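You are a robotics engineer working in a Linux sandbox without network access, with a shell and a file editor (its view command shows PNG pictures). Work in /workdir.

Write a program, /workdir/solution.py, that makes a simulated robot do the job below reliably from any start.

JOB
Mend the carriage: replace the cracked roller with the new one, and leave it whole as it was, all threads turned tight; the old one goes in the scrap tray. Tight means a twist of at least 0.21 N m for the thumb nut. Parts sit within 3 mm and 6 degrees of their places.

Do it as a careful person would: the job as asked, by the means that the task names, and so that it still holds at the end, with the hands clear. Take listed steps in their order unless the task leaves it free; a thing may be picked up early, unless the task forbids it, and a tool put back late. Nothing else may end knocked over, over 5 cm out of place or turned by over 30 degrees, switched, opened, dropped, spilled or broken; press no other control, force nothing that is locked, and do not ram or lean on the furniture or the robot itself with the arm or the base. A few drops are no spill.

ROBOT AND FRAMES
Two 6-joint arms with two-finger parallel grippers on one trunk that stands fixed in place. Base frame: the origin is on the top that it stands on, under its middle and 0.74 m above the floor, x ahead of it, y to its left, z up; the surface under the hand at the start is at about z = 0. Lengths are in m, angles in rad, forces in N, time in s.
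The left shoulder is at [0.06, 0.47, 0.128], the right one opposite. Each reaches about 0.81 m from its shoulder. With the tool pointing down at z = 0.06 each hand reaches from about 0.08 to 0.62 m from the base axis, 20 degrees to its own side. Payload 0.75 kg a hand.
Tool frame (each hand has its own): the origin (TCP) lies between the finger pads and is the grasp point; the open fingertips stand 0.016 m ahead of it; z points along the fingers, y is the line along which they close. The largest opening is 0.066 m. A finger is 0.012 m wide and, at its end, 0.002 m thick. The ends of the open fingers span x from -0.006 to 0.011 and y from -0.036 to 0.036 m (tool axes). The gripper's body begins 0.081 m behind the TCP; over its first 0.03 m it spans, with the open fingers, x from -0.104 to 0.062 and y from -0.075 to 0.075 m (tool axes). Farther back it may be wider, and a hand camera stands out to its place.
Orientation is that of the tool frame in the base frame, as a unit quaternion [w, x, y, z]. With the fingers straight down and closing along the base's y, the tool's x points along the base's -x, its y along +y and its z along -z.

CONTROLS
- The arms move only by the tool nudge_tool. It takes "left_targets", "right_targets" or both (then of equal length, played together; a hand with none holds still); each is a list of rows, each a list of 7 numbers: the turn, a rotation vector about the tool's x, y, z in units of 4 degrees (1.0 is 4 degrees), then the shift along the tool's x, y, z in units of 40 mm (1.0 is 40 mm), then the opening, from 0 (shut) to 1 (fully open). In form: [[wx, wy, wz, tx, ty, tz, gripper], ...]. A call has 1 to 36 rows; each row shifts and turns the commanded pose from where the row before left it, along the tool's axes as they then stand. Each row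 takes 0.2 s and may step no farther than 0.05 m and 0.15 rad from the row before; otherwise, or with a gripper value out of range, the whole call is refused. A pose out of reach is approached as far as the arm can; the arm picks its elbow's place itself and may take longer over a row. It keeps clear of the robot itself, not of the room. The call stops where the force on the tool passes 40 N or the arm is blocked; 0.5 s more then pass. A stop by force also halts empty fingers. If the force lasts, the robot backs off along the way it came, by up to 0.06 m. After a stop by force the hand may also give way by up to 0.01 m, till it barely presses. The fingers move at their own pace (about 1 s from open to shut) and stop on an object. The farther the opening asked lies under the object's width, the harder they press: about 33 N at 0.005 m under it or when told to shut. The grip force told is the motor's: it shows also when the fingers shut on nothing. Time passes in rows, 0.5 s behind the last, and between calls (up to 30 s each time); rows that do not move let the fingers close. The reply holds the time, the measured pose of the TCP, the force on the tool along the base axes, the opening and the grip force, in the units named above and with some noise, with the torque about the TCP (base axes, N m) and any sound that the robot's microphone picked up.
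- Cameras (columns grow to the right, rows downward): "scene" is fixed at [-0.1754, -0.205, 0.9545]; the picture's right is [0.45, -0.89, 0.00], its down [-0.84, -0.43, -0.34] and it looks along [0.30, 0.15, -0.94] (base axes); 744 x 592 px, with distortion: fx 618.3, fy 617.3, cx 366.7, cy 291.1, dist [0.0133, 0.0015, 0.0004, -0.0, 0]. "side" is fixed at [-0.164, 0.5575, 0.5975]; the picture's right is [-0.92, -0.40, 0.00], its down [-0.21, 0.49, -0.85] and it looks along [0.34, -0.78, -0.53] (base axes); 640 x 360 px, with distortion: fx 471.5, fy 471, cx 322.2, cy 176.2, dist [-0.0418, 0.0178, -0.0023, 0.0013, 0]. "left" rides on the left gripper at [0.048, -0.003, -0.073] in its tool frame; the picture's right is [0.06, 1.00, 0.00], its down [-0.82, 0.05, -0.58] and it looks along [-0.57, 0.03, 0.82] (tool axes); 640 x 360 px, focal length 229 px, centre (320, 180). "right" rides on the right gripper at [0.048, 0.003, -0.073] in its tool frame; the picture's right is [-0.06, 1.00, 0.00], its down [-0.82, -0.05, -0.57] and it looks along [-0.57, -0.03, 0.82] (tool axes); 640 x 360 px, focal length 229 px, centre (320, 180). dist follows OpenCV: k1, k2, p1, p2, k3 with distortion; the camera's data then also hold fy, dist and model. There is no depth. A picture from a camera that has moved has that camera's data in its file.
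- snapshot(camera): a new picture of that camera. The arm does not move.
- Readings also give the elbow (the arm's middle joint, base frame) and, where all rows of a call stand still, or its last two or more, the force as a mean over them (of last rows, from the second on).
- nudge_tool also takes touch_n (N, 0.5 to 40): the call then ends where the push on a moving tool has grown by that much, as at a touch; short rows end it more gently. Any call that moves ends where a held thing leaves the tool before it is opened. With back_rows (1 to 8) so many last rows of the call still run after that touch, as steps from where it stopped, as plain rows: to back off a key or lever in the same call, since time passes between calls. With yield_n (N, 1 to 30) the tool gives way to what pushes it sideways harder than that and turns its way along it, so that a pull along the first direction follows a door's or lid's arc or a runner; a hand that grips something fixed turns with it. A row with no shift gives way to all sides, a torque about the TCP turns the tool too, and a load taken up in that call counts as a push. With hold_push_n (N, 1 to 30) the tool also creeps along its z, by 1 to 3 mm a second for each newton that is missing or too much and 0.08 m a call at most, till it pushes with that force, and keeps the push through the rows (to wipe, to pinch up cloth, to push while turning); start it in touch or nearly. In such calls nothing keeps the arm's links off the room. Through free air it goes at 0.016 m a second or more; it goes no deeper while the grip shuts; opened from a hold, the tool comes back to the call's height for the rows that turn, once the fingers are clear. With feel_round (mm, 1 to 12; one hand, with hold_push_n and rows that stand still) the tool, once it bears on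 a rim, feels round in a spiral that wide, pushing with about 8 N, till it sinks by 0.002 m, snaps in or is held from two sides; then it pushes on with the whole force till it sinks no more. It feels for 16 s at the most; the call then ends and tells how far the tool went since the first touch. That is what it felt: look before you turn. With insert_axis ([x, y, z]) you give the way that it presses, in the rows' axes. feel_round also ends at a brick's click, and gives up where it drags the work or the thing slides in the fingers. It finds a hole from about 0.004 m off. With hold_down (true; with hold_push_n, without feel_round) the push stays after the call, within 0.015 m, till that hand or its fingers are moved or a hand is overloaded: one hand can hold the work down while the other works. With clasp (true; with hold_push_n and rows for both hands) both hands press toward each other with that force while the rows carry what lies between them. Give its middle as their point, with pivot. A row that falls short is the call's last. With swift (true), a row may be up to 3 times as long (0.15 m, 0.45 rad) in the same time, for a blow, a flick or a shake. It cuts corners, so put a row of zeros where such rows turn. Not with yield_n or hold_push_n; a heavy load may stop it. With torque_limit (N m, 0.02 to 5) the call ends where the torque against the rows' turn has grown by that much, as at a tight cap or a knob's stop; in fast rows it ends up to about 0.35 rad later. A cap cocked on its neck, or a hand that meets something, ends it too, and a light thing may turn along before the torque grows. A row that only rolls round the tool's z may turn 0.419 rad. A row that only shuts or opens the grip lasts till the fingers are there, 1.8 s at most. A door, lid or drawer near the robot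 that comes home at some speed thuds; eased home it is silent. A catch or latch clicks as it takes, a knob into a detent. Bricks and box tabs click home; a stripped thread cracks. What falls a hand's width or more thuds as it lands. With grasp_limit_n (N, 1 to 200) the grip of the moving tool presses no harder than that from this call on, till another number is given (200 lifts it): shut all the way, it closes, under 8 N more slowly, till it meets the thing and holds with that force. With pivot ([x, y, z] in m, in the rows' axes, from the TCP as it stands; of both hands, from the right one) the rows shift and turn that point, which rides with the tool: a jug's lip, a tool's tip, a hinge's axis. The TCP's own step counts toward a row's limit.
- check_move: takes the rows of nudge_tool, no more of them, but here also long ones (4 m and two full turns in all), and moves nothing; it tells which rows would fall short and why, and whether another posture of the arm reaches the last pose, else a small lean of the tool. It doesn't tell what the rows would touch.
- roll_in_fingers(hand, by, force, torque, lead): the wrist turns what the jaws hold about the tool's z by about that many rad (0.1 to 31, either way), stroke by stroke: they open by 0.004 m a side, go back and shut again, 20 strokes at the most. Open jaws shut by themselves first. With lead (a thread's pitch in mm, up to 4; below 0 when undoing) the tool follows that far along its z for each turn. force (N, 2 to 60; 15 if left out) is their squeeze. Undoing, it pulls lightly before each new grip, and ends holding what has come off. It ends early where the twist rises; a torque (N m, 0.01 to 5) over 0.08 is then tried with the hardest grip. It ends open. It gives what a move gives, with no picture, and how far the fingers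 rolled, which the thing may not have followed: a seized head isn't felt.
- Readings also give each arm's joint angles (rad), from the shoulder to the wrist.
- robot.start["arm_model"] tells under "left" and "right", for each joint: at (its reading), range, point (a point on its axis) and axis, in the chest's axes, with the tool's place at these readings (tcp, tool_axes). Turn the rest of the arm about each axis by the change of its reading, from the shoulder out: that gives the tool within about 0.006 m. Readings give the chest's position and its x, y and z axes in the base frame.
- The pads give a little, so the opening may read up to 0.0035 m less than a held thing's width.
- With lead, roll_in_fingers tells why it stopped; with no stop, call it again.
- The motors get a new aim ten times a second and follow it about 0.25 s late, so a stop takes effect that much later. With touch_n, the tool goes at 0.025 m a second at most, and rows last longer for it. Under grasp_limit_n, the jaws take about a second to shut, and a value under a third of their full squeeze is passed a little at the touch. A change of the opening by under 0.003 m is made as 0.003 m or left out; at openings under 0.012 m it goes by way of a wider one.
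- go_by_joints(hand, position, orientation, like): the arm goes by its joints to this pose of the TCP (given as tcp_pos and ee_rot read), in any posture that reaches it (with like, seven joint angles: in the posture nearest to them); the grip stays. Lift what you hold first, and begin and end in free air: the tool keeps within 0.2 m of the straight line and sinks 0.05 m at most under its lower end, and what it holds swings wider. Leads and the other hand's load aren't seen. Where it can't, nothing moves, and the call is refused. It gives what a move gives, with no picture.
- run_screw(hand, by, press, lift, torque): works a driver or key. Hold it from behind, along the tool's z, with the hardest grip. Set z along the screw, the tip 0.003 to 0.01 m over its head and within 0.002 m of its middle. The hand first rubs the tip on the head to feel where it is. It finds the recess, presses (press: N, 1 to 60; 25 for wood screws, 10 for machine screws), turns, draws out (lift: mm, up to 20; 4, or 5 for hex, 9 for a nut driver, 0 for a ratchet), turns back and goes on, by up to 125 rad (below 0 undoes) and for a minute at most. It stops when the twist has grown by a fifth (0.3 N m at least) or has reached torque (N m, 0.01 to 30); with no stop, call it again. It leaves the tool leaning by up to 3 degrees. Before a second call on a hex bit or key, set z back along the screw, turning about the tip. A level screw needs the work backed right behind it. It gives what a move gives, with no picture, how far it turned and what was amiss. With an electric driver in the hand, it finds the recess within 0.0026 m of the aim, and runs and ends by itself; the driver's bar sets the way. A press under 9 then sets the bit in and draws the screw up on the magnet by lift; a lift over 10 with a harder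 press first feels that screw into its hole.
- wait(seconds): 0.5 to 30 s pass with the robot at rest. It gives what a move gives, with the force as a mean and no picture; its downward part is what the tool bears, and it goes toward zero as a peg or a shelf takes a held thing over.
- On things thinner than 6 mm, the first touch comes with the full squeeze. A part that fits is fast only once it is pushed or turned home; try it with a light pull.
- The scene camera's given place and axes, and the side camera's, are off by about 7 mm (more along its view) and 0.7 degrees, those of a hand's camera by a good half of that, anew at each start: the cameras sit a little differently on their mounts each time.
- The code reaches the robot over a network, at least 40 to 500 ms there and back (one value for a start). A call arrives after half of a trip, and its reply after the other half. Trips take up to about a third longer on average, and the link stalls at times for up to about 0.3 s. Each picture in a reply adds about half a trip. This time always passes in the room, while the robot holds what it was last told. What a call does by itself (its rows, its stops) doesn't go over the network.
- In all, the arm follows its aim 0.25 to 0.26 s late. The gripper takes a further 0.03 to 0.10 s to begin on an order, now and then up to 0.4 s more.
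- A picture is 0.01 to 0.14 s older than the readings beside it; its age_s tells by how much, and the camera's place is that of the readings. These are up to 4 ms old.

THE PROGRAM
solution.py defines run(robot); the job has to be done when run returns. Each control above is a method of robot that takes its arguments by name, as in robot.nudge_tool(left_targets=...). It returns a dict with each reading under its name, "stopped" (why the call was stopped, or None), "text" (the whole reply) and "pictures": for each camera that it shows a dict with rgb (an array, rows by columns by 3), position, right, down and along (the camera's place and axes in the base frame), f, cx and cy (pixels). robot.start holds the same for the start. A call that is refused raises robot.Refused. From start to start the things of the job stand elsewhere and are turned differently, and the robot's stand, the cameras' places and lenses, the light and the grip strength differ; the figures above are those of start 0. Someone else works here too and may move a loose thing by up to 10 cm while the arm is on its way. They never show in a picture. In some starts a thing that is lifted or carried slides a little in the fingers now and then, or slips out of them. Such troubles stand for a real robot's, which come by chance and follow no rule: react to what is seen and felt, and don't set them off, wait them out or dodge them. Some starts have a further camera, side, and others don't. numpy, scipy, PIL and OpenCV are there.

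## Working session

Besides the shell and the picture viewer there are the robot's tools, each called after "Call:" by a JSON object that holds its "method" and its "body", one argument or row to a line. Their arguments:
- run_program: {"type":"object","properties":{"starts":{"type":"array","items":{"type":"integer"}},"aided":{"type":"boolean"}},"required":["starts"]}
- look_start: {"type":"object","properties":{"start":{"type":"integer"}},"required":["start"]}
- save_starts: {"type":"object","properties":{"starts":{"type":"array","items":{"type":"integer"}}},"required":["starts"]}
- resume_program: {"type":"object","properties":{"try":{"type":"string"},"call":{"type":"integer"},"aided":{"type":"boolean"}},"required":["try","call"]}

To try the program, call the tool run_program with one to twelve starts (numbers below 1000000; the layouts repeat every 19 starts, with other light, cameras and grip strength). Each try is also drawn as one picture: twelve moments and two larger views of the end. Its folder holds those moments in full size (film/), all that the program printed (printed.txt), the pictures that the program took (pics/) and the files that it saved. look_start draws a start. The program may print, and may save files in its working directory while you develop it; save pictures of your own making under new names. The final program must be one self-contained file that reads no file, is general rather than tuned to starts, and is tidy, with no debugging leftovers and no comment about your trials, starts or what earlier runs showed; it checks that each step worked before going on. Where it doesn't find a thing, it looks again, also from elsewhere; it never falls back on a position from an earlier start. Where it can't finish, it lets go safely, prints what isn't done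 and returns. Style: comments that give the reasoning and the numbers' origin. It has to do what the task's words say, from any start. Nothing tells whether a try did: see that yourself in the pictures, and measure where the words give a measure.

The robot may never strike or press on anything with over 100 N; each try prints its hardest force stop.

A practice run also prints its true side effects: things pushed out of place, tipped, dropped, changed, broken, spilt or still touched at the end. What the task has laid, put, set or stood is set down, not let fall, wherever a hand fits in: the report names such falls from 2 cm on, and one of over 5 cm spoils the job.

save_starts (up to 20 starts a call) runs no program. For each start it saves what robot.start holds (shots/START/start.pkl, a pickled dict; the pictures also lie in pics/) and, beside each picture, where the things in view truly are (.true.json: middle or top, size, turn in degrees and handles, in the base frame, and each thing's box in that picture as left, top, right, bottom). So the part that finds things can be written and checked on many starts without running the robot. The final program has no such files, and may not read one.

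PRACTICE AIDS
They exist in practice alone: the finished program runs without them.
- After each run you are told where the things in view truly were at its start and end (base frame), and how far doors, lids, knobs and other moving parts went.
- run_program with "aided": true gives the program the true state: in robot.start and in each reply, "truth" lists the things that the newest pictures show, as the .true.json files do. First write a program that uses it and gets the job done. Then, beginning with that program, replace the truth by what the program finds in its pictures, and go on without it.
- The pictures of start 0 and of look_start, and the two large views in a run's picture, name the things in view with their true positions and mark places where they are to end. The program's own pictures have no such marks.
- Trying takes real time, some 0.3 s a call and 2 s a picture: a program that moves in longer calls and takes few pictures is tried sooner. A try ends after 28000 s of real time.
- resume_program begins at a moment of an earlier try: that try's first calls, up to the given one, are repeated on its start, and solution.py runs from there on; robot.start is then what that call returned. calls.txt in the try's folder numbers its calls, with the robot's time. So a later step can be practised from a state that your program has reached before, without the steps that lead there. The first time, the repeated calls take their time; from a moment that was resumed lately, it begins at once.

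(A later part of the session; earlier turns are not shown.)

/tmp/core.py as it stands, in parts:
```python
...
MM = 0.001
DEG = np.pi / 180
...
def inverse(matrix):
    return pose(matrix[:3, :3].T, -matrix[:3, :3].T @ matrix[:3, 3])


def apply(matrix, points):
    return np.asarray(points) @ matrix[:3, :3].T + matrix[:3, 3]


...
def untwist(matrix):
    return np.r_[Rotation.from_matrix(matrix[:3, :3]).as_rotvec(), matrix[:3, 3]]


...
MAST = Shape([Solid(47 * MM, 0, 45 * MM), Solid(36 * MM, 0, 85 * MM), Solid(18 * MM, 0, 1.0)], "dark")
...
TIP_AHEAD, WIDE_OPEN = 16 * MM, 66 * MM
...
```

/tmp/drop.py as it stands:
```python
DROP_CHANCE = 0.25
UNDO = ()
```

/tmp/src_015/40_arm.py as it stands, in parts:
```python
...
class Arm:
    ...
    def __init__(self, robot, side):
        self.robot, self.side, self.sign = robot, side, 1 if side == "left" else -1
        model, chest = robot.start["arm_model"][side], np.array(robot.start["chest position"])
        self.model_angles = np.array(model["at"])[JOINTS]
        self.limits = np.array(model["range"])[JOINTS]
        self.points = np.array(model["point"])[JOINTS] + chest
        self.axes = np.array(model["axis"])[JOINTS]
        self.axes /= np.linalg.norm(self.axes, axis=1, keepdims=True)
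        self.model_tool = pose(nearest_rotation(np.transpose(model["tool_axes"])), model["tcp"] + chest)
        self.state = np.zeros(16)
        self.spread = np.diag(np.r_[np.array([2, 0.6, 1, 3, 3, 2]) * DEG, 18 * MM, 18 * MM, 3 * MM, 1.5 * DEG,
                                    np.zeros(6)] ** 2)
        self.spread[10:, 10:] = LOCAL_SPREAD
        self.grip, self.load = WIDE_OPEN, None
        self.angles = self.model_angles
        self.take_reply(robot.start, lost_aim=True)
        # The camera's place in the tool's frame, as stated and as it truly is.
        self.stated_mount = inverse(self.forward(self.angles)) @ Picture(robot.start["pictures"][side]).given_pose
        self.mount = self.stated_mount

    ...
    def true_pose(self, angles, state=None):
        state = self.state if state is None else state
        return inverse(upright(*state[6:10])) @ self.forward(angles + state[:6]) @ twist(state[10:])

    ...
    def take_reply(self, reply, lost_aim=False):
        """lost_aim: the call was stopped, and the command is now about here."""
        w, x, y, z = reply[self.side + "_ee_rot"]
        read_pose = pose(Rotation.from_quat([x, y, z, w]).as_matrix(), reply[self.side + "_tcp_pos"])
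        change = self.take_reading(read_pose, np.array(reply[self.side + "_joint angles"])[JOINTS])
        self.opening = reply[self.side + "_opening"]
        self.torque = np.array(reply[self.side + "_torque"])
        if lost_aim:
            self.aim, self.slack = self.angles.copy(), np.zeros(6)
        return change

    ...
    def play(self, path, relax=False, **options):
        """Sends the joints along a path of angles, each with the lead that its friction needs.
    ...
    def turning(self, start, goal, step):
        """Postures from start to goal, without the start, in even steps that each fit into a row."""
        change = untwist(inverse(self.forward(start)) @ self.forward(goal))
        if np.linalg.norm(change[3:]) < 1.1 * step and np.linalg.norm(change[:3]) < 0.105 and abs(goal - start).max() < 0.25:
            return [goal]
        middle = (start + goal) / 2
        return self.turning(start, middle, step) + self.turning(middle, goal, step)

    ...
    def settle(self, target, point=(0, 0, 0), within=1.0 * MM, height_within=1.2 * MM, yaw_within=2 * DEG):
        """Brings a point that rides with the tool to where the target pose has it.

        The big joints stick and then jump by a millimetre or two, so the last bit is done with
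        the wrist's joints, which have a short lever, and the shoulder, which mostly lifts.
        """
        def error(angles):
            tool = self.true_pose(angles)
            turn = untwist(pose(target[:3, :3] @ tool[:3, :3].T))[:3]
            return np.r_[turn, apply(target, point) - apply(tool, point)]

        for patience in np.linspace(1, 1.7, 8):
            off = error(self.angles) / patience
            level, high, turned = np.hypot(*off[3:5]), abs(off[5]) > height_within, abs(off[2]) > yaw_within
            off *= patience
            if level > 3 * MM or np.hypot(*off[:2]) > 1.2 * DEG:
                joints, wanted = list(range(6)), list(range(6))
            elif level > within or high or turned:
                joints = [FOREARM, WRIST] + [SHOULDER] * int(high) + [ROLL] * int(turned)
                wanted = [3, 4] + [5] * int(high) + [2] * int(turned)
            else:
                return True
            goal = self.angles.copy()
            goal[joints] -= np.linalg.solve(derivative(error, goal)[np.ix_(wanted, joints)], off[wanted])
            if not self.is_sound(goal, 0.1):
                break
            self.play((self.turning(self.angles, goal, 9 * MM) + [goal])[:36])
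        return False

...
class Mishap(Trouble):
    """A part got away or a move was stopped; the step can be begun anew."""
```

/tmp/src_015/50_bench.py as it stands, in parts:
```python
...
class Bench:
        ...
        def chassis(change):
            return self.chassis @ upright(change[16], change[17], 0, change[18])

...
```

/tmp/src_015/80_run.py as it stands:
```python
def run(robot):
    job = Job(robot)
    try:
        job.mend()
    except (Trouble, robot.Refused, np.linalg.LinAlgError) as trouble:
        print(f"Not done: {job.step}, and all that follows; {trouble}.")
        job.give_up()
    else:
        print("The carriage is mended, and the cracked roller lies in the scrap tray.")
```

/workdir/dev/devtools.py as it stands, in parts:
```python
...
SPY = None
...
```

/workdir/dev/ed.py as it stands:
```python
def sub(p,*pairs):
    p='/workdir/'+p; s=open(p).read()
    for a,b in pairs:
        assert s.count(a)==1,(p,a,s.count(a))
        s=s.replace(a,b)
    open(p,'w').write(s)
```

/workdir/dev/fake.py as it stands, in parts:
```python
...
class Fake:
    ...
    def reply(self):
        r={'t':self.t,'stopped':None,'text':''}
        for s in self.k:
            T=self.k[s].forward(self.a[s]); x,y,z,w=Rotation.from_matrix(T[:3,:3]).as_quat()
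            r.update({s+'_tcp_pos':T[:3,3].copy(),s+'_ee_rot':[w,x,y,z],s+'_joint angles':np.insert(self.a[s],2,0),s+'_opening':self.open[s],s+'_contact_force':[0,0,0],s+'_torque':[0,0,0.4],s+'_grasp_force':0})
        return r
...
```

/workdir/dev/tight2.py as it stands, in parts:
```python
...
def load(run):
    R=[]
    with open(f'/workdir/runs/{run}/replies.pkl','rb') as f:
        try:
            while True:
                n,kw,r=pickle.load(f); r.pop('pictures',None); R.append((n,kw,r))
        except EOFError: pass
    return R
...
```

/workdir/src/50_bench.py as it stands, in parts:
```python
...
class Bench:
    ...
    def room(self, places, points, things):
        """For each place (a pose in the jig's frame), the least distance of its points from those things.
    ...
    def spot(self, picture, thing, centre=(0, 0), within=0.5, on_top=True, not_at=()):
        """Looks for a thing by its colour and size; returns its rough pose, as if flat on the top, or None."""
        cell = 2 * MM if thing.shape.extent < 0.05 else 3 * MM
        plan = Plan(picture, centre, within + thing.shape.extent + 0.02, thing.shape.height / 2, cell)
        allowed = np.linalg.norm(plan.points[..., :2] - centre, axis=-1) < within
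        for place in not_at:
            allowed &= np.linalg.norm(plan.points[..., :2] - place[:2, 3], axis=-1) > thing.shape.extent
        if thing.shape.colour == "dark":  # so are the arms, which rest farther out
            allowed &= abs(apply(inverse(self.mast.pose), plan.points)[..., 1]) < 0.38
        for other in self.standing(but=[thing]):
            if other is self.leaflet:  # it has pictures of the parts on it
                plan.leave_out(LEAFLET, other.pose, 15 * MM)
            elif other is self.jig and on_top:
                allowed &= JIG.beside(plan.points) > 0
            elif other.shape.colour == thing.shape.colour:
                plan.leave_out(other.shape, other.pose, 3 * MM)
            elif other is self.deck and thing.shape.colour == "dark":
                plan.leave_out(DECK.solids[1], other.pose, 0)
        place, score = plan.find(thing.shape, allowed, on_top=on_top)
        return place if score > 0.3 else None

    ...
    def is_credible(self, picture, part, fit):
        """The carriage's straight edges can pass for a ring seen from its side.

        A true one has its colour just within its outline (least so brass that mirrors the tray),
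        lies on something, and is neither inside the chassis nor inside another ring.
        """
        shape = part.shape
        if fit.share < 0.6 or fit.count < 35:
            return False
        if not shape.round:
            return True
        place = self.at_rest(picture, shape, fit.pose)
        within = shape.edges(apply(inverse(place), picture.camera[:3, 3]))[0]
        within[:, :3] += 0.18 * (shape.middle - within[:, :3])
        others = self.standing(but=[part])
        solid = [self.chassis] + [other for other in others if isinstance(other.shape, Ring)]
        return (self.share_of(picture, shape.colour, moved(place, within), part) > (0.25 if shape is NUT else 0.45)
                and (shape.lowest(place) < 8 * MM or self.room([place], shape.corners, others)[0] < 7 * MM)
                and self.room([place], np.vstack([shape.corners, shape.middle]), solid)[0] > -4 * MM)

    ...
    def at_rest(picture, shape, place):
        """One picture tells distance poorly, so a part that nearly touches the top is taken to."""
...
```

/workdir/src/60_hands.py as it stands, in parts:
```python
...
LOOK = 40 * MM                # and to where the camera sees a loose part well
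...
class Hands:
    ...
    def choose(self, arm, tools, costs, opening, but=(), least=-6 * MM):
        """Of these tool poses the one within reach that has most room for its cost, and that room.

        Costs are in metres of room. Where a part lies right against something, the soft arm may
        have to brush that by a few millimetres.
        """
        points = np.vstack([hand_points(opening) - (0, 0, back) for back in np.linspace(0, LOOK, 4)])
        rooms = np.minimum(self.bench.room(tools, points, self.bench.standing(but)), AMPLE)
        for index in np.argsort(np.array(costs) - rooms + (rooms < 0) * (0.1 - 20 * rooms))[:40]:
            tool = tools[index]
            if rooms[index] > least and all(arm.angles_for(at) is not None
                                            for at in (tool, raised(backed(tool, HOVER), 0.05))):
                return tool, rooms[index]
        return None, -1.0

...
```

```bash
cd /workdir && cat src/70_job.py src/80_run.py && cat dev/build.sh && cat dev/devtools.py
```

```text
# ---------------------------------------------------------------- the job

PITCH = 1 * MM       # of the studs' thread, measured
NUT_FREE = 63 * MM   # a nut that is off its thread rests on the stud's tip at this height
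# The wrist's torque reading includes up to 0.05 N m of friction and scatters by 0.03, so 0.38 is
# safely above the 0.21 asked for. The fingers slip on the knurl at about 0.45.
TIGHT, TIGHT_ENOUGH = 0.38, 0.31


class Job(Hands):
    def __init__(self, robot):
        super().__init__(robot)
        self.robot, self.step = robot, "finding the carriage"

    # ---- the start

    def survey(self):
        bench = self.bench
        for arm in self.arms.values():
            arm.calibrate_mount(Picture(self.robot.start["pictures"][arm.side]))
            # Straight back first: the hands may start right next to the leaflet.
            back = arm.tool
            back[0, 3] = min(back[0, 3], 0.24)
            arm.move(back, self.rest_pose(arm))
        for _ in range(3):
            jig = bench.find_jig()
            if jig is not None:
                break
        else:
            raise Trouble("the carriage was not found")
        bench.find_leaflet()
        for thing in (bench.tray, bench.new_roller):
            thing.pose = bench.spot(bench.scene, thing)
            thing.lost = thing.pose is None
        for arm in self.arms.values():
            arm.state[6:10] = *jig[:2, 3], 0, yaw_of(jig)

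    def calibrate(self, arm):
        """Two views of the jig, a quarter turn apart, tell the joints' offsets from the jig's place."""
        along, found = self.carriage_yaw(arm), 0
        for x, y, z, yaw in ((0, 0.05, 0.17, along), (-0.02, 0.05, 0.14, 0), (0, 0.08, 0.14, along),
                             (-0.03, 0, 0.19, 0), (0, 0.03, 0.2, along)):
            self.travel(arm, pointing_down(x, arm.sign * y, z, yaw))
            picture = arm.snapshot()
            if not found:
                arm.calibrate_mount(picture)
            found += self.bench.place_camera(arm, picture)
            if found == 2:
                self.bench.place_robot(inverse(upright(*arm.state[6:10])))
                return
        raise Trouble(f"the {arm.side} hand's camera does not find the jig")

    def find_cracked_roller(self, arm):
        """With the deck off all four rollers show; the worn one has lost its orange."""
        bench = self.bench
        rollers = [roller for roller in bench.rollers if roller.seated]
        for y, z in ((0.04, 0.12), (0, 0.11), (0.06, 0.16)):
            self.travel(arm, pointing_down(0, arm.sign * y, z, self.carriage_yaw(arm)))
            picture, tyre = bench.look(arm), circle(12.5 * MM, ROLLER.height)
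            orange = [bench.share_of(picture, "orange", moved(roller.pose, tyre), roller) for roller in rollers]
            orange = np.nan_to_num(orange, nan=1)
            if min(orange) < 0.3 and sorted(orange)[1] > min(orange) + 0.3:
                return rollers[np.argmin(orange)]
        raise Trouble("the cracked roller was not told from the others")

    # ---- carrying

    def carry(self, arm, part, deliver, arrived):
        """Has `arm` deliver a part, and begins anew whenever it gets away.

        A part that only the other arm reaches, that is held askew or that would not go where it
        should is parked, looked at and taken again.
        """
        fresh = False
        for _ in range(12):
            try:
                if part.lost:
                    self.search(part)
                    part.seated = part.seat is not None and self.is_home(part)
                if not part.holder:
                    if arrived(part):
                        return
                    fresh = True
                    self.take(arm if part.seated else self.hand_for(arm, part) or arm, part)
                if part.holder is arm and sits_square(part) and fresh:
                    deliver(arm, part)
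                else:
                    self.park(part.holder, arm)
            except Mishap as mishap:
                print(f"{mishap}; trying again")
                self.back_off(part)
                fresh = False
        raise Trouble(f"the {part.name} got away too often")

    def back_off(self, part):
        arm = self.busy
        if arm:
            if not arm.load:
                arm.set_grip(opening_for(part))
            try:
                if arm.tool[2, 3] < STUD_TOP + 50 * MM:
                    arm.move(backed(arm.tool, HOVER), step=8 * MM)
            except Mishap as mishap:
                print(mishap)

    def is_home(self, part):
        """Whether it sits on its stud or pin and is down; a nut need only rest on the stud's tip."""
        off = (part.pose - part.seat)[:3, 3]
        high = 2.5 * MM + (NUT_FREE - NUT_SEAT) * (part.shape is NUT)
        return (np.hypot(*off[:2]) < 2.5 * MM and -3 * MM < off[2] < high and tilt_of(part.pose) < 5 * DEG
                and (part.shape.round or abs(wrapped(yaw_of(part.pose), np.pi)) < 3 * DEG))

    def put_aside(self, arm, part):
        def is_parked(part):
            return (tilt_of(part.pose) < 10 * DEG and part.pose[2, 3] < 2 * MM
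                    and self.bench.room([part.pose], part.shape.footprint, [self.bench.jig])[0] > 10 * MM
                    and self.best_grip(arm, part, part.pose)[1] > 5 * MM)

        self.carry(arm, part, lambda *_: self.park(arm, arm), is_parked)

    def put_in_tray(self, arm, part):
        tray = self.bench.tray

        def deliver(*_):
            for _ in range(3):
                if tray.lost:
                    self.search(tray, [arm])
                place = raised(tray.pose, TRAY.floor)
                tools = [tool_for(part, place, yaw) for yaw in YAWS]
                tool, _ = self.choose(arm, tools, 2 * MM * abs(wrapped(YAWS - self.carriage_yaw(arm))), opening_for(part))
                if tool is not None and self.set_down(arm, place, yaw_of(tool), "tray"):
                    return
                tray.lost = True
            raise Trouble("the scrap tray is out of reach")

        def is_in_tray(part):
            return not tray.lost and TRAY.beside(apply(inverse(tray.pose), part.middle())) < -20 * MM

        self.carry(arm, part, deliver, is_in_tray)

    def put_back(self, arm, part):
        def deliver(*_):
            self.thread_on(arm, NUT_FREE if part.shape is NUT else part.seat[2, 3])
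            if part.shape is NUT:
                self.start_thread(arm)
            self.let_go(arm)
            part.seated = self.bench.locate(self.bench.look(arm), part, part.seat[:2, 3], 0.03) and self.is_home(part)

        self.carry(arm, part, deliver, lambda part: part.seated)

    # ---- the nuts

    def free_turns(self, arm):
        """How far the hand can turn clockwise (below zero) and anticlockwise from where it is."""
        ends = []
        for turns in np.arange(1, 25) * np.array([[-0.1], [0.1]]):
            tools = [arm.tool @ upright(yaw=-turn) for turn in turns]
            free = ((abs(arm.angles[ROLL] + arm.sign * turns) < arm.limits[ROLL, 1] - 0.25)
                    & (self.bench.room(tools, hand_points(arm.opening), self.bench.tall()) > 2 * MM))
            ends.append(turns[0] * max(2, np.cumprod(free).sum()))
        return np.array(ends)

    def start_thread(self, arm):
        """A quarter turn under a light push makes the thread bite; short of room, it turns back first."""
        stud, pushed = upright(*arm.load.where()[:2, 3]), raised(arm.tool, -1 * MM)
        onward, back = self.free_turns(arm)
        back = np.clip(np.pi / 2 + onward, 0, back)
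        turns = np.r_[np.arange(0, back, 0.09), np.arange(back, max(back - np.pi / 2, onward), -0.09)][1:]
        arm.move(*[stud @ upright(yaw=turn) @ inverse(stud) @ pushed for turn in turns])

    def turn_nut(self, arm, nut, height, **options):
        """Turns a nut stroke by stroke till it should be at that height, or the twist stops it.

        The fingers stay where they grip a tight nut; the 6 mm of thread are less than its head.
        """
        turn = (height - nut.pose[2, 3]) / PITCH * 2 * np.pi
        self.reach_to(arm, grip_on(nut, nut.seat, self.carriage_yaw(arm)))
        arm.set_grip(opening_for(nut))
        first, last = arm.sign * arm.angles[ROLL] + self.free_turns(arm)[::1 if turn > 0 else -1]
        for _ in range(int(np.ceil(turn / (last - first)))):
            arm.roll(first - arm.sign * arm.angles[ROLL])
            # The thread draws the soft arm along, so it is put right now and then.
            arm.settle(grip_on(nut, nut.seat, yaw_of(arm.tool)), within=2 * MM, height_within=2 * MM)
            self.shut_on(arm, nut)
            turned = nut.seat @ upright(yaw=last - first) @ inverse(nut.seat) @ arm.tool
            stopped = arm.roll(last - first, **options)["stopped"]
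            if not stopped:
                nut.pose[2, 3] = np.clip(nut.pose[2, 3] + (last - first) / (2 * np.pi) * PITCH, NUT_SEAT, NUT_FREE)
            if nut.pose[2, 3] == NUT_FREE:  # off its thread it drifts with the hand, and would tip off the stud
                arm.settle(turned, within=1.5 * MM, height_within=2 * MM)
            arm.set_grip(opening_for(nut))
            if stopped:
                break

    def unscrew(self, arm, nut):
        """Turns a good turn more than the thread is long, and sees that the nut has risen."""
        turned = False
        for _ in range(4):
            try:
                self.hover_over(arm, nut)
                if turned and nut.pose[2, 3] > NUT_FREE - 1 * MM:
                    return
                self.turn_nut(arm, nut, NUT_FREE + 1.3 * PITCH)
                turned = True
            except Mishap as mishap:
                print(f"{mishap}; trying again")
                self.back_off(nut)
                if nut.lost:
                    self.search(nut)
                    nut.seated = self.is_home(nut)
                    if not nut.seated:
                        return
        raise Trouble(f"the {nut.name} does not come off")

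    def tighten(self, arm, nut):
        """Small steps from a fresh grip, till the twist reads enough; gives the highest reading."""
        self.reach_to(arm, grip_on(nut, nut.seat, self.carriage_yaw(arm)))
        self.shut_on(arm, nut)
        twists = []
        while len(twists) < 20 and max(twists, default=0) < TIGHT:
            stopped = arm.roll(-0.05)["stopped"]
            twists.append(arm.torque[2])
            if stopped:
                break
        arm.set_grip(opening_for(nut))
        return max(twists)

    def screw_on(self, arm, nut):
        """Runs the nut down, sees that it is, and tightens it; a weak grip has to do with a little less."""
        for enough in np.linspace(TIGHT, TIGHT_ENOUGH, 8):
            try:
                self.put_back(arm, nut)
                self.hover_over(arm, nut)
                if nut.pose[2, 3] < NUT_SEAT + 1.5 * MM and self.tighten(arm, nut) >= enough:
                    arm.move(backed(arm.tool, HOVER), step=8 * MM)
                    return
                # The running nut takes under 0.1 N m.
                self.turn_nut(arm, nut, min(nut.pose[2, 3], NUT_SEAT) - 2 * PITCH, torque_limit=0.18)
            except Mishap as mishap:
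                print(f"{mishap}; trying again")
                self.back_off(nut)
        raise Trouble(f"the {nut.name} did not get tight")

    # ---- the order of the work

    def mend(self):
        bench, left, right = self.bench, self.arms[1], self.arms[-1]
        self.survey()
        self.calibrate(left)
        self.calibrate(right)
        self.step = "finding the scrap tray and the new roller"
        for thing in (bench.tray, bench.new_roller):
            if thing.lost:  # the mast's head can hide it from the scene camera
                self.search(thing)
        for arm in (right, left):
            self.step = f"taking off the {arm.side} thumb nut and buffer"
            self.unscrew(arm, bench.nuts[arm.sign])
            self.put_aside(arm, bench.nuts[arm.sign])
            self.put_aside(arm, bench.buffers[arm.sign])
        self.step = "taking off the deck"
        self.put_aside(left, bench.deck)

        self.step = "putting the cracked roller in the scrap tray"
        arm = left if bench.tray.pose[1, 3] > 0 else right
        old, new = self.find_cracked_roller(arm), bench.new_roller
        old.name, old.shape, new.seat, new.post = "cracked roller", OLD_ROLLER, old.seat, old.post
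        self.put_in_tray(arm, old)
        self.step = "putting the new roller on"
        able = [hand for hand in (left, right)
                if hand.angles_for(raised(grip_on(new, new.seat, self.carriage_yaw(hand)), 0.15)) is not None]
        self.put_back(max(able or [arm], key=lambda hand: hand.sign * new.pose[1, 3]), new)

        self.step = "putting the deck back"
        self.put_back(left, bench.deck)
        self.step = "putting the buffers back"
        for arm in (left, right):
            self.put_back(arm, bench.buffers[arm.sign])
        for arm in (right, left):
            self.step = f"screwing on the {arm.side} thumb nut"
            self.screw_on(arm, bench.nuts[arm.sign])
        self.step = "taking the hand away"
        self.rest()

    def give_up(self):
        """Sets a load down, on a free place or else right below, and takes the hand away."""
        arm = self.busy

        def park():
            if arm.load:
                self.park(arm, arm)

        def lower():
            if arm.load:
                arm.move(raised(arm.tool, -arm.load.shape.lowest(arm.load.where())), step=3 * MM, touch_n=15)

        def let_go():
            arm.load = None
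            arm.set_grip(WIDE_OPEN)
            arm.move(backed(arm.tool, HOVER), step=8 * MM)

        for action in (park, lower, let_go, self.rest) if arm else ():
            try:
                action()
            except (Trouble, self.robot.Refused) as trouble:
                print(trouble)


def run(robot):
    job = Job(robot)
    try:
        job.mend()
    except Exception as trouble:  # whatever it is, no part may stay in a hand
        print(f"Not done: {job.step}, and all that follows; {trouble}.")
        job.give_up()
    else:
        print("The carriage is mended, and the cracked roller lies in the scrap tray.")
#!/bin/bash
# usage: build.sh [tail files...]  -> solution.py
cd /workdir; cat $(ls src/[0-8]*.py) "$@" > solution.py; python3 -m py_compile solution.py


# ---- development helpers (not part of the final program)
import pickle, time, os, traceback, sys, re
np.set_printoptions(suppress=True, precision=2, linewidth=200)
REPLAY = None
LOG = True
SPY = None
class Spy:
    def __init__(self, robot, replay=None, upto=0):
        global SPY; SPY = self
        self._r = robot; self.Refused = getattr(robot, 'Refused', Exception); self.n = 0
        self.old = []
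        if replay:
            with open(replay, 'rb') as f:
                try:
                    while len(self.old) <= upto: self.old.append(pickle.load(f))
                except EOFError: pass
        self.start = self.old[0][2] if replay else robot.start
        self.last = self.start; self.truth = self.start.get('truth')
        self.file = open('replies.pkl', 'wb') if robot is not None else None
        self.keep('start', {}, self.start)
    def keep(self, name, kw, r):
        if self.file: pickle.dump((name, kw, r), self.file); self.file.flush()
    @property
    def quiet(self): return self._r is not None and self.n < len(self.old) - 1
    def __getattr__(self, name):
        def call(**kw):
            self.n += 1
            if self.n < len(self.old):
                n0, kw0, r = self.old[self.n]
                assert n0 == name, f'replay differs at {self.n}: {n0} / {name}'
            elif self._r is None: raise SystemExit('end of replay')
            else: r = inject(self._r, name, kw) or getattr(self._r, name)(**kw)
            self.keep(name, kw, r)
            if 'truth' in r: self.truth = r['truth']
            if 't' in r: self.last = r
            extra = {k: v for k, v in r.items() if k not in self.start and k not in ('truth', 'pictures', 'text', 'stopped') and 'taken' not in k and 'allow a turn' not in k and 'mean force' not in k}
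            extra.pop('taken', None); extra = {k: v for k, v in extra.items() if 'stop' not in k}
            if r.get('stopped') or extra:
                say('   !', name, {k: v for k, v in kw.items() if 'targets' not in k}, '->', r.get('stopped'), extra)
            return r
        return call
DROP_CHANCE = 0.0
DROPPED = set()
def inject(robot, name, kw):
    """Development only: lets the load fall on the way, to practise getting it back."""
    global RNG
    arm = JOB.busy if 'JOB' in globals() else None
    if name != 'nudge_tool' or not arm or not arm.load or not getattr(SPY, 'travelling', 0) or not DROP_CHANCE: return None
    if 'RNG' not in globals(): RNG = np.random.default_rng([int(x) for x in re.findall(r'\d+', os.getcwd())])
    key, rows = (arm.load.name, JOB.step), kw[arm.side + '_targets']
    if key in DROPPED or len(rows) < 9 or RNG.random() > DROP_CHANCE: return None
    DROPPED.add(key); k = int(RNG.integers(1, len(rows) - 4))
    wide = min(1, (2 * arm.load.shape.radius + 0.008) / WIDE_OPEN)
    robot.nudge_tool(**{arm.side + '_targets': rows[:k] + [r[:6] + [wide] for r in rows[k:k + 2]]})
    r = dict(robot.nudge_tool(**{arm.side + '_targets': [[0] * 7] * 2})); r['stopped'] = f'INJECTED DROP of {arm.load.name} row {k}/{len(rows)}'
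    return r
def say(*a):
    if not SPY.quiet: print(f"[{SPY.n} {SPY.last['t']:.0f}s]", *a)
def mm(v): return np.round(np.asarray(v) * 1000, 1)
def tilt(T): return np.round(np.degrees(T[:2, 2] * np.sign(T[2, 2])), 1)
def show(T): return f"{mm(T[:3,3])} tilt {tilt(T)} yaw {np.degrees(yaw_of(T)):.1f}" if T is not None else 'None'
def draw(picture, fit):
    if SPY.quiet: return
    if not hasattr(picture, 'canvas'):
        picture.canvas = np.ascontiguousarray(cv2.resize(picture.rgb[..., ::-1], None, fx=2, fy=2, interpolation=cv2.INTER_CUBIC).clip(0, 255).astype(np.uint8))
    if fit is not None and fit.count:
        for u, c in zip(fit.seen, fit.close):
            cv2.circle(picture.canvas, tuple(np.round(u * 2 + .5).astype(int)), 1, (0, 0, 255) if c else (255, 255, 0), -1)
    cv2.imwrite(f'v{SPY.n:03d}.jpg', picture.canvas, [cv2.IMWRITE_JPEG_QUALITY, 85])
def true_of(name, near):
    """True foot pose (jig frame, mm) of the nearest thing of that kind."""
    if not SPY.truth: return ''
    if not hasattr(SPY, 'origin') or callable(SPY.origin):
        found = [t for t in SPY.start.get('truth', []) if t['name'] == 'cup deck']
        SPY.origin = np.r_[found[0]['centre'][:2], 0] if found else np.zeros(3)
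    key = [k for k in ('cracked roller', 'roller', 'nut', 'buffer', 'deck', 'tray') if k in name][0]
    half = {'buffer': 0.007, 'tray': 0.013}.get(key, 0.008)
    c = [(np.array(t['centre']) - SPY.origin - (0, 0, half), t) for t in SPY.truth if key in t['name'] and 'centre' in t]
    if not c: return 'true unseen'
    p, t = min(c, key=lambda v: np.linalg.norm(v[0] - near[:3, 3]))
    return f"true {mm(p)} tilt {t.get('tilt')} yaw {t['yaw'] + 90}"
def wrap(cls, name, after=None, before=None):
    if not hasattr(cls, name): return
    f = getattr(cls, name)
    def g(self, *a, **k):
        pre = before(self, *a, **k) if before else None
        r = f(self, *a, **k)
        if after: after(self, r, pre, *a, **k)
        return r
    setattr(cls, name, g)
LAST = {}
wrap(Fit, '__init__', lambda self, *a, **k: LAST.update(fit=self))
wrap(Plan, 'find', lambda self, r, *a, **k: LAST.update(score=r[1]))
wrap(Arm, 'roll', lambda self, r, pre, *a, **k: LAST.setdefault('twists', []).append(self.torque[2]))
def _placed(self, r, pre, arm, picture):
    d = untwist(inverse(pre) @ arm.tool); f = LAST['fit']; draw(picture, f)
    say(f"    look {arm.side} {show(arm.tool)} | {'ok' if r else 'no'} {f.count} {f.share:.2f} innov {np.degrees(np.linalg.norm(d[:3])):.2f} {mm(d[3:])} chassis {mm(f.state[16:18])} {np.degrees(f.state[18]):.2f}")
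wrap(Bench, 'place_camera', _placed, lambda self, arm, picture: arm.tool)
def _measured(self, f, pre, picture, part, guess, *a, **k):
    picture.fits = getattr(picture, 'fits', []) + [f]
def _post(self, f, pre, picture, part):
    if not getattr(self, 'inside', 0):
        _enter(self, picture, part, 'post'); self.inside = 0
        draw(picture, f); say(f"      on post {part.name} {show(f.pose)} n {f.count} {f.share:.2f} {true_of(part.name, f.pose)}")
wrap(Bench, 'measure', _measured); wrap(Bench, 'measure_on_post', _post)
def _enter(self, picture, part, *a, **k):
    self.inside = 1; picture.fits = []
    if not SPY.quiet:
        arm = [x for x in JOB.arms.values() if np.allclose(x.camera, picture.camera)][0]
        pickle.dump(dict(n=SPY.n, name=part.name, held=part.holder is not None, guess=part.where(), args=a, camera=picture.camera, tool=arm.tool, opening=arm.opening, truth=SPY.truth,
            others=[(p.name, p.where()) for p in self.parts + [self.tray, self.leaflet, self.mast] if p is not part and not p.lost]), CASES); CASES.flush()
    return part.pose
def _located(self, r, pre, picture, part, *a):
    self.inside = 0; fits = picture.fits; f = max(fits, key=lambda f: f.share) if fits else None; draw(picture, f)
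    say(f"      locate {part.name} {r} {show(part.pose)} T {np.degrees(tilt_of(part.pose)) if r else 0:.0f} shares", np.array([f.share for f in fits[:16]]), true_of(part.name, part.pose if part.pose is not None else np.eye(4)))
wrap(Bench, 'locate', _located, _enter)
def _load(self, r, pre, picture, part):
    self.inside = 0; fits = picture.fits; draw(picture, max(fits, key=lambda f: f.share)); d = untwist(inverse(pre) @ part.pose); h = part.pose
    slid = np.linalg.norm(d[3:]) > 2 * MM or np.linalg.norm(d[:3]) > 4 * DEG
    say(f"      held {part.name} {show(part.where())} hand {mm(h[:3,3])} {tilt(h)} {'SLID' if slid else ''} shares", np.array([f.share for f in fits]), true_of(part.name, part.where()))
wrap(Bench, 'measure_load', _load, _enter)
wrap(Bench, 'is_bare', lambda self, r, pre, *a: say('    bare', r) if not r else None)
Bench.lies_on = staticmethod(lambda *a, f=Bench.lies_on: f(*a) or say('    NOT LYING THERE'))
wrap(Bench, 'spot', lambda self, r, pre, picture, thing, *a, **k: say('    spot', thing.name, show(r), f"{LAST['score']:.2f}", '' if getattr(self, 'inside', 0) else true_of(thing.name, r if r is not None else np.eye(4))))
wrap(Arm, 'settle', lambda self, r, pre, target, point=(0, 0, 0), *a, **k: say('    settle', r, 'in', SPY.n - pre, 'off', mm(apply(self.tool, point) - apply(target, point)), 'tilt', tilt(self.tool)), lambda *a, **k: SPY.n)
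Arm.force = property(lambda self: np.array(SPY.last[self.side + '_contact_force']))
wrap(Arm, 'set_grip', lambda self, r, pre, *a, **k: say(f'    grip {self.opening*1000:.1f} {SPY.last[self.side + "_grasp_force"]} N {show(self.tool)} F {self.force}') if self.grip == 0 else None)
Arm_roll = Arm.roll
wrap(Arm, 'roll', lambda self, r, pre, *a, **k: say(f'    roll {a[0]:.2f} {show(self.tool)} F {self.force} T {self.torque[2]}', true_of('nut', self.tool)) if self.grip == 0 and abs(a[0]) > 0.1 else None)
wrap(Arm, 'move', lambda self, r, pre, *a, **k: say(f'    move {show(self.tool)} off {mm((self.tool - a[-1])[:3,3])} F {self.force}') if k.get('step', 1) < 0.0035 else None)
wrap(Arm, 'calibrate_mount', lambda self, r, pre, *a: say('  mount', self.side, r, mm((self.mount @ inverse(self.stated_mount))[:3, 3])))
for _n in 'take set_down thread_on unscrew screw_on put_back put_aside put_in_tray calibrate search turn_nut'.split():
    wrap(Job, _n, None, lambda self, *a, _n=_n, **k: say(_n.upper(), *[x.name if isinstance(x, Thing) else x.side if isinstance(x, Arm) else show(x) if isinstance(x, np.ndarray) else round(x, 4) if isinstance(x, float) else '' for x in a]))
wrap(Job, 'survey', lambda self, r, pre: say('leaflet', self.bench.leaflet.lost, show(self.bench.leaflet.pose), 'mast', show(self.bench.mast.pose)))
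wrap(Job, 'find_cracked_roller', lambda self, r, pre, *a: say('cracked', show(r.pose)))
wrap(Job, 'free_turns', lambda self, r, pre, *a: say('  stroke', np.array(r)))
wrap(Job, 'tighten', lambda self, r, pre, arm, nut: say('  twists', np.array(LAST['twists']), true_of('nut', arm.tool)), lambda *a: LAST.update(twists=[]))
wrap(Job, 'best_grip', lambda self, r, pre, arm, part, place, *a: say('    best grip', arm.side, show(r[0]), mm(r[1])) if tilt_of(place) > 0.17 or r[1] < 0.01 else None)
def _travel(self, arm, target, f=Hands.travel):
    SPY.travelling = 1
    try: f(self, arm, target)
    finally: SPY.travelling = 0
    off = (arm.tool - target)[:3, 3]
    if np.linalg.norm(off) > 7 * MM: say('    arrived', arm.side, 'off', mm(off))
Hands.travel = _travel
def undo_test(label):
    arm, nut = JOB.arms[-1], JOB.bench.nuts[-1]
    JOB.hover_over(arm, nut); JOB.reach_to(arm, grip_on(nut, nut.seat, JOB.carriage_yaw(arm))); JOB.shut_on(arm, nut)
    LAST['twists'] = [arm.torque[2]]
    for _ in range(30): arm.roll(0.025)
    say('UNDO', label, np.array(LAST['twists'])); arm.set_grip(opening_for(nut)); arm.move(backed(arm.tool, HOVER), step=8 * MM)
UNDO = ()
def main(spy):
    undo = int((re.findall(r'\d+', os.getcwd()) or [-1])[-1]) in UNDO
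    if undo:
        f = JOB.unscrew; JOB.unscrew = lambda arm, nut: (arm.sign < 0 and undo_test('before'), f(arm, nut))
    JOB.mend()
    if undo: undo_test('after'); JOB.rest()
def run(robot):
    global JOB, CASES
    spy = Spy(robot, *(REPLAY or ())); t0 = time.time(); CASES = open('cases.pkl', 'wb')
    out = sys.stdout
    if LOG: sys.stdout = open('log.txt', 'w', buffering=1)
    try:
        JOB = Job(spy); main(spy); result = 'DONE'
    except Exception as e:
        traceback.print_exc(file=sys.stdout); result = 'FAILED ' + repr(e) + ' in ' + JOB.step
        if isinstance(e, Trouble): JOB.give_up()
    print(result); sys.stdout = out
    print(f"{result} call {spy.n} sim {spy.last['t']} real {time.time() - t0:.0f} cpu {time.process_time():.0f}")
```

```bash
cd /workdir && ls runs | tail -30 && cat dev/ed.py && cat > /tmp/settlef.py <<'EOF'
import pickle,re,sys,glob,numpy as np
res=[]
for d in sorted(glob.glob('runs/0[12][890]_start*')):
    if not d.split('/')[1][:3] in ('018','019','020'): continue
    F=[]
    try: f=open(d+'/replies.pkl','rb')
    except: continue
    while True:
        try: n,kw,r=pickle.load(f)
        except Exception: break
        side=[k[:-8] for k in kw if k.endswith('_targets')]
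        F.append((side[0] if side else None,{s:np.array(r[s+'_contact_force']) for s in ('left','right')} if 'left_contact_force' in r else F[-1][1]))
    for l in open(d+'/log.txt'):
        m=re.match(r'\[(\d+) \d+s\]\s+settle (\w+) in (\d+)',l)
        if m and int(m[3])>0:
            n,k=int(m[1]),int(m[3]); s=F[n][0]
            if s is None: continue
            fs=np.array([F[i][1][s] for i in range(n-k,n+1)])
            res.append((np.linalg.norm(fs-fs[0],axis=1).max(),np.linalg.norm(fs,axis=1).max(),m[2],k,d,n))
a=np.array([r[:2] for r in res]); print(len(a),np.percentile(a,[50,90,99,99.9,100],axis=0))
for r in sorted(res,key=lambda r:-r[1])[:14]: print(r)
print(sum(r[2]=='False' for r in res))
EOF
python3 /tmp/settlef.py
```

```text
018_start122
018_start126
018_start131
018_start137
018_start39
018_start55
019_start140
019_start141
019_start142
019_start143
019_start144
019_start146
019_start147
019_start148
019_start149
019_start150
019_start151
019_start152
020_start146
020_start147
020_start153
020_start154
020_start155
020_start156
020_start157
020_start158
020_start159
020_start164
020_start167
020_start169
def sub(p,*pairs):
    p='/workdir/'+p; s=open(p).read()
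    for a,b in pairs:
        assert s.count(a)==1,(p,a,s.count(a))
        s=s.replace(a,b)
    open(p,'w').write(s)
1260 [[ 2.56515107  2.49298997]
 [ 4.98557888  4.34304035]
 [ 7.90355228  5.81825154]
 [13.0873923  10.77313014]
 [15.13241554 17.26354541]]
(np.float64(13.764446955835167), np.float64(17.263545406433753), 'True', 7, 'runs/019_start151', 200)
(np.float64(15.132415537514161), np.float64(11.881077392223316), 'True', 4, 'runs/020_start158', 370)
(np.float64(11.150336317797773), np.float64(7.603288762108145), 'True', 7, 'runs/019_start141', 402)
(np.float64(8.16945530620004), np.float64(6.23698645180507), 'True', 4, 'runs/018_start55', 317)
(np.float64(5.803447251418764), np.float64(6.171709649683789), 'True', 7, 'runs/020_start157', 390)
(np.float64(4.729693436154187), np.float64(6.171709649683789), 'True', 3, 'runs/020_start157', 394)
(np.float64(2.647640458974745), np.float64(6.10163912403872), 'True', 1, 'runs/020_start157', 233)
(np.float64(7.559761901012491), np.float64(6.053924347066125), 'True', 5, 'runs/020_start158', 303)
(np.float64(6.679071791798618), np.float64(6.053924347066125), 'True', 7, 'runs/020_start158', 311)
(np.float64(6.466838485689896), np.float64(6.024118192731613), 'True', 5, 'runs/018_start131', 330)
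(np.float64(6.945502141674136), np.float64(5.994997914928746), 'True', 5, 'runs/018_start112', 323)
(np.float64(8.130805618141416), np.float64(5.927056605094977), 'True', 2, 'runs/020_start147', 325)
(np.float64(8.038656604184556), np.float64(5.853204250664758), 'True', 7, 'runs/020_start147', 322)
(np.float64(7.236021006050217), np.float64(5.793962374748389), 'False', 8, 'runs/020_start154', 502)
32
```

```bash
cd /workdir && grep -n -m6 -B8 "meet the robot" runs/020_start169/log.txt | cut -c1-230 | head -50
```

```text
216-[257 470s]     best grip left [-148.5  120.1   18.1] tilt [-40.3  23. ] yaw -29.7 1.4
217-[257 470s]     best grip right None -1000.0
218-[257 470s] TAKE left left thumb nut
219-[257 470s]     best grip left [-148.5  120.1   18.1] tilt [-40.3  23. ] yaw -29.7 1.4
220-[260 480s]     look left [-177.9  133.9   43.2] tilt [-40.4  22.7] yaw -29.2 | no 128 0.43 innov 0.00 [0. 0. 0.] chassis [-0.  0.] -0.03
221-[260 480s]     spot left thumb nut [-147.5  117.3    0. ] tilt [0. 0.] yaw -0.0 1.21 
222-[260 480s]       locate left thumb nut True [-142.7  114.6   16. ] tilt [ 0.1 -0. ] yaw -178.9 T 180 shares [0.41 0.79 0.77 0.81 0.54 0.48 0.77 0.39 0.56 0.63 0.76 0.4  0.5  0.46 0.54 0.41] true [-140.  115.    0.] tilt 180 ya
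223-[260 480s]     best grip left [-151.6  119.5   18.2] tilt [-40.5  22.4] yaw -28.9 1.4
224:[261 483s]    ! nudge_tool {} -> None {'left hand out of reach, approached as far as the arm can': "row 2 (row 2: the arm would meet the robot's body; short by 0.003 m and 0.0 rad)"}
--
227-[263 486s]     best grip right None -1000.0
228-[263 486s] TAKE left left thumb nut
229-[263 486s]     best grip left [-151.6  119.5   18.2] tilt [-40.5  22.4] yaw -28.9 1.4
230-[266 489s]     look left [-178.7  135.3   40.8] tilt [-40.8  22. ] yaw -28.4 | no 130 0.44 innov 0.00 [0. 0. 0.] chassis [0.1 0.2] -0.12
231-[266 489s]     spot left thumb nut [-146.5  116.8    0. ] tilt [0. 0.] yaw -0.0 1.17 
232-[266 489s]       locate left thumb nut True [-142.6  114.5   16. ] tilt [0.1 0. ] yaw 35.2 T 180 shares [0.43 0.76 0.53 0.55 0.77 0.76 0.5  0.4  0.77 0.78 0.76 0.36 0.54 0.3  0.57 0.4 ] true [-140.  115.    0.] tilt 180 yaw -5
233-[266 489s]     best grip left [-150.4  121.    18.2] tilt [-35.5  29.7] yaw -39.8 1.8
234-[267 492s]     settle True in 0 off [-0.2 -0.2  0.6] tilt [-35.4  30. ]
235:[269 495s]    ! nudge_tool {} -> None {'left hand out of reach, approached as far as the arm can': "row 1 (row 1: the arm would meet the robot's body; short by 0.004 m and 0.0 rad)"}
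--
237-[271 498s]     best grip left [-150.4  121.    18.2] tilt [-35.5  29.7] yaw -39.8 1.8
238-[271 498s]     best grip right None -1000.0
239-[271 498s] TAKE left left thumb nut
240-[271 498s]     best grip left [-150.4  121.    18.2] tilt [-35.5  29.7] yaw -39.8 1.8
241-[274 502s]     look left [-176.5  140.9   40.1] tilt [-35.6  29.7] yaw -40.1 | no 110 0.36 innov 0.00 [0. 0. 0.] chassis [-0.2 -0.1] 0.09
242-[274 502s]     spot left thumb nut [-148.4  118.7    0. ] tilt [0. 0.] yaw -0.0 1.17 
243-[274 502s]       locate left thumb nut True [-142.7  114.5   16. ] tilt [ 0.1 -0.1] yaw -120.3 T 180 shares [0.42 0.76 0.53 0.45 0.77 0.77 0.74 0.31 0.77 0.78 0.57 0.55 0.57 0.48 0.4  0.37] true [-140.  115.    0.] tilt 180 ya
244-[274 502s]     best grip left [-151.4  119.6   18.2] tilt [-39.9  23.4] yaw -30.3 1.5
245:[275 505s]    ! nudge_tool {} -> None {'left hand out of reach, approached as far as the arm can': "row 3 (row 3: the arm would meet the robot's body; short by 0.003 m and 0.017 rad)"}
--
247-[277 508s]     best grip left [-151.4  119.6   18.2] tilt [-39.9  23.4] yaw -30.3 1.5
248-[277 508s]     best grip right None -1000.0
249-[277 508s] TAKE left left thumb nut
250-[277 508s]     best grip left [-151.4  119.6   18.2] tilt [-39.9  23.4] yaw -30.3 1.5
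251-[280 511s]     look left [-179.3  135.8   41.7] tilt [-40.   23.2] yaw -30.2 | no 121 0.40 innov 0.00 [0. 0. 0.] chassis [-0.1  0.2] -0.05
252-[280 511s]     spot left thumb nut [-146.5  116.7    0. ] tilt [0. 0.] yaw -0.0 1.18 
253-[280 511s]       locate left thumb nut True [-142.1  114.4   16. ] tilt [ 0.1 -0. ] yaw -99.8 T 180 shares [0.38 0.75 0.75 0.74 0.47 0.53 0.76 0.74 0.55 0.54 0.76 0.39 0.55 0.35 0.52 0.35] true [-140.  115.    0.] tilt 180 yaw
254-[280 511s]     best grip left [-151.3  118.7   18.2] tilt [-42.   19.5] yaw -24.8 1.3
255:[281 514s]    ! nudge_tool {} -> None {'left hand out of reach, approached as far as the arm can': "row 2 (row 2: the arm would meet the robot's body; short by 0.005 m and 0.017 rad)"}
--
257-[283 517s]     best grip left [-151.3  118.7   18.2] tilt [-42.   19.5] yaw -24.8 1.3
258-[283 517s]     best grip right None -1000.0
259-[283 517s] TAKE left left thumb nut
260-[283 517s]     best grip left [-151.3  118.7   18.2] tilt [-42.   19.5] yaw -24.8 1.3
261-[286 521s]     look left [-180.9  132.6   40.7] tilt [-42.1  19.4] yaw -24.7 | no 106 0.39 innov 0.00 [0. 0. 0.] chassis [0.  0.4] 0.00
262-[286 521s]     spot left thumb nut [-147.9  116.6    0. ] tilt [0. 0.] yaw -0.0 1.18 
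263-[286 521s]       locate left thumb nut True [-143.3  114.8   16. ] tilt [0.1 0.1] yaw -178.9 T 180 shares [0.44 0.74 0.73 0.72 0.51 0.56 0.48 0.47 0.5  0.45 0.72 0.7  0.73 0.39 0.72 0.29] true [-140.  115.    0.] tilt 180 yaw 
264-[286 521s]     best grip left [-152.1  119.7   18.2] tilt [-40.6  22.4] yaw -28.9 1.5
265:[287 523s]    ! nudge_tool {} -> None {'left hand out of reach, approached as far as the arm can': "row 2 (row 2: the arm would meet the robot's body; short by 0.005 m and 0.017 rad)"}
--
```

```bash
cd /workdir && cp -r src /tmp/src_020 && python3 - <<'EOF'
import sys; sys.path.insert(0,'dev')
from ed import sub
sub('src/40_arm.py',
("""        self.grip, self.load = WIDE_OPEN, None
""","""        self.grip, self.load = WIDE_OPEN, None
        self.blocked = []  # true poses to which it did not get
"""),
("""        self.torque = np.array(reply[self.side + "_torque"])
""","""        self.force, self.torque = np.array(reply[self.side + "_contact_force"]), np.array(reply[self.side + "_torque"])
"""),
("""        if stopped:
            raise Mishap(f"the {self.side} arm was stopped: {stopped}")
""","""        if stopped:
            self.halt(path[-1], stopped)

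    def halt(self, goal, reason):
        self.blocked.append(self.true_pose(goal))
        raise Mishap(f"the {self.side} arm was stopped: {reason}")
"""),
("""            self.play((self.turning(self.angles, goal, 9 * MM) + [goal])[:36])
""","""            if np.linalg.norm(self.force) > 20:  # friction alone reads up to 15 N
                self.halt(goal, "it bears on something")
            self.play((self.turning(self.angles, goal, 9 * MM) + [goal])[:36])
"""))
sub('src/60_hands.py',
("""        have to brush that by a few millimetres.
        \"\"\"
""","""        have to brush that by a few millimetres. Where the arm was stopped before, there is less
        room than it seemed.
        \"\"\"
        if not tools:
            return None, -1.0
"""),
("""        for index in np.argsort(np.array(costs)""","""        for blocked in arm.blocked:
            off = np.array([untwist(inverse(blocked) @ tool) for tool in tools])
            alike = (np.linalg.norm(off[:, :3], axis=1) < 25 * DEG) & (np.linalg.norm(off[:, 3:], axis=1) < 1.5 * LOOK)
            rooms[alike] = np.minimum(rooms[alike], 0) - 2.5 * MM
        for index in np.argsort(np.array(costs)"""))
EOF
grep -n "force" dev/devtools.py dev/fake.py | head; python3 - <<'EOF'
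import numpy as np
try:
    p=np.asarray([]); print(p[:, :3, :3])
except Exception as e: print(repr(e))
EOF
```

```text
dev/devtools.py:38:            extra = {k: v for k, v in r.items() if k not in self.start and k not in ('truth', 'pictures', 'text', 'stopped') and 'taken' not in k and 'allow a turn' not in k and 'mean force' not in k}
dev/devtools.py:128:Arm.force = property(lambda self: np.array(SPY.last[self.side + '_contact_force']))
dev/devtools.py:129:wrap(Arm, 'set_grip', lambda self, r, pre, *a, **k: say(f'    grip {self.opening*1000:.1f} {SPY.last[self.side + "_grasp_force"]} N {show(self.tool)} F {self.force}') if self.grip == 0 else None)
dev/devtools.py:131:wrap(Arm, 'roll', lambda self, r, pre, *a, **k: say(f'    roll {a[0]:.2f} {show(self.tool)} F {self.force} T {self.torque[2]}', true_of('nut', self.tool)) if self.grip == 0 and abs(a[0]) > 0.1 else None)
dev/devtools.py:132:wrap(Arm, 'move', lambda self, r, pre, *a, **k: say(f'    move {show(self.tool)} off {mm((self.tool - a[-1])[:3,3])} F {self.force}') if k.get('step', 1) < 0.0035 else None)
dev/fake.py:18:            r.update({s+'_tcp_pos':T[:3,3].copy(),s+'_ee_rot':[w,x,y,z],s+'_joint angles':np.insert(self.a[s],2,0),s+'_opening':self.open[s],s+'_contact_force':[0,0,0],s+'_torque':[0,0,0.4],s+'_grasp_force':0})
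IndexError('too many indices for array: array is 1-dimensional, but 3 were indexed')
```

View /workdir/start0/pics/000_scene.png

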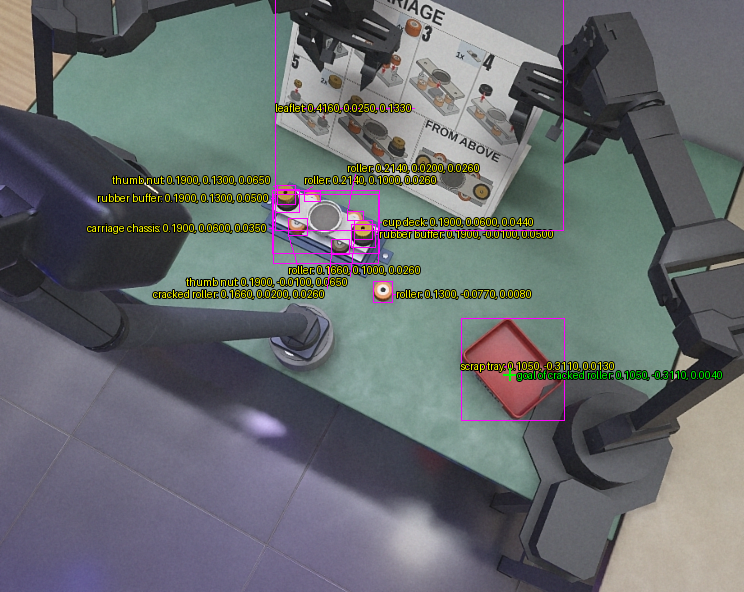

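```bash
cd /workdir && python3 - <<'EOF'
import sys; sys.path.insert(0,'dev')
from ed import sub
sub('src/50_bench.py',
("""        allowed = np.linalg.norm(plan.points[..., :2] - centre, axis=-1) < within
""","""        from_mast = apply(inverse(self.mast.pose), plan.points)
        allowed = np.linalg.norm(plan.points[..., :2] - centre, axis=-1) < within
        allowed &= from_mast[..., 0] > -MAST.extent  # the top ends right behind the mast
"""),
("""abs(apply(inverse(self.mast.pose), plan.points)[..., 1]) < 0.38""","""abs(from_mast[..., 1]) < 0.38"""),
("""        \"\"\"The carriage's straight edges can pass for a ring seen from its side.
""","""        \"\"\"The carriage's straight edges can pass for the deck's, or for a ring seen from its side.
"""),
("""        A true one has its colour just within its outline (least so brass that mirrors the tray),
        lies on something, and is neither inside the chassis nor inside another ring.
""","""        No true part is inside the chassis. A true ring also has its colour just within its outline
        (least so brass that mirrors the tray), lies on something, and is not inside another ring.
"""),
("""        shape = part.shape
        if fit.share < 0.6 or fit.count < 35:
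            return False
        if not shape.round:
            return True
        place = self.at_rest(picture, shape, fit.pose)
""","""        shape = part.shape
        if fit.share < 0.6 or fit.count < 35:
            return False
        place, body = self.at_rest(picture, shape, fit.pose), np.vstack([shape.corners, shape.middle])
        if not shape.round:
            return self.room([place], body, [self.chassis])[0] > -6 * MM
"""),
("""self.room([place], np.vstack([shape.corners, shape.middle]), solid)[0]""","""self.room([place], body, solid)[0]"""))
sub('dev/devtools.py',("""Arm.force = property(lambda self: np.array(SPY.last[self.side + '_contact_force']))
""",""))
EOF
echo "DROP_CHANCE = 0.0; UNDO = ()" > /tmp/drop.py; dev/build.sh dev/devtools.py /tmp/drop.py; cat dev/evalrun.py; (time python3 dev/evalc.py deck) 2>&1 | tail -15
```

```text
"""Re-runs locate on the loose-part cases of runs; prints errors and misses."""
import sys; sys.path.insert(0,'/workdir/dev')
from cases import *
import glob, collections
N=collections.Counter()
for d in sorted(glob.glob(f'/workdir/runs/{sys.argv[1]}')):
  run=d.split('/')[-1]
  for c in cases(run):
    if c['held'] or len(c['args'])!=2 or 'tray' in c['name'] or 'deck' in c['name']: continue
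    b,part,p=setup(c); b.place_robot(b.mast.pose); ok=b.locate(p,part,*c['args']); N[ok]+=1
    if ok:
        p0,t=truth(c,part.pose); e=np.linalg.norm(part.middle()-p0-part.shape.middle)*1000
        if not e<5: print(run,c['n'],c['name'],'ERR',e.round(),part.middle()*1000,round(np.degrees(tilt_of(part.pose))),t.get('tilt'),flush=True)
    else:
        p0,t=truth(c,upright(*c['args'][0])); mid=p0+part.shape.middle; px=p.pixels(apply(inverse(p.camera),mid[None]))
        known=any(np.linalg.norm(o.middle()-mid)<0.01 for o in b.parts if o is not part)
        if not known and p.covers(px,10)[0] and sample(p.hidden,px)[0]<0.5 and np.linalg.norm(mid[:2]-c['args'][0])<c['args'][1]: print(run,c['n'],c['name'],'MISS',mid*1000,t.get('tilt'),f'd {np.linalg.norm(p.camera[:3,3]-mid)*1000:.0f}',flush=True)
print(N)
deck 1 290 NOT FOUND 16 [47. 85. 32.]
deck 9 241 loose tilt 1/7 [ 0.1  0.1 -2.1] d 209 [-72.  95.  11.] 
deck bad 2 of 147 held err med [-0.2  0.1 -0.6  0.3] p90 [0.7 0.8 1.3 0.5] 101s

real	1m42.232s
user	1m40.918s
sys	0m1.084s
```

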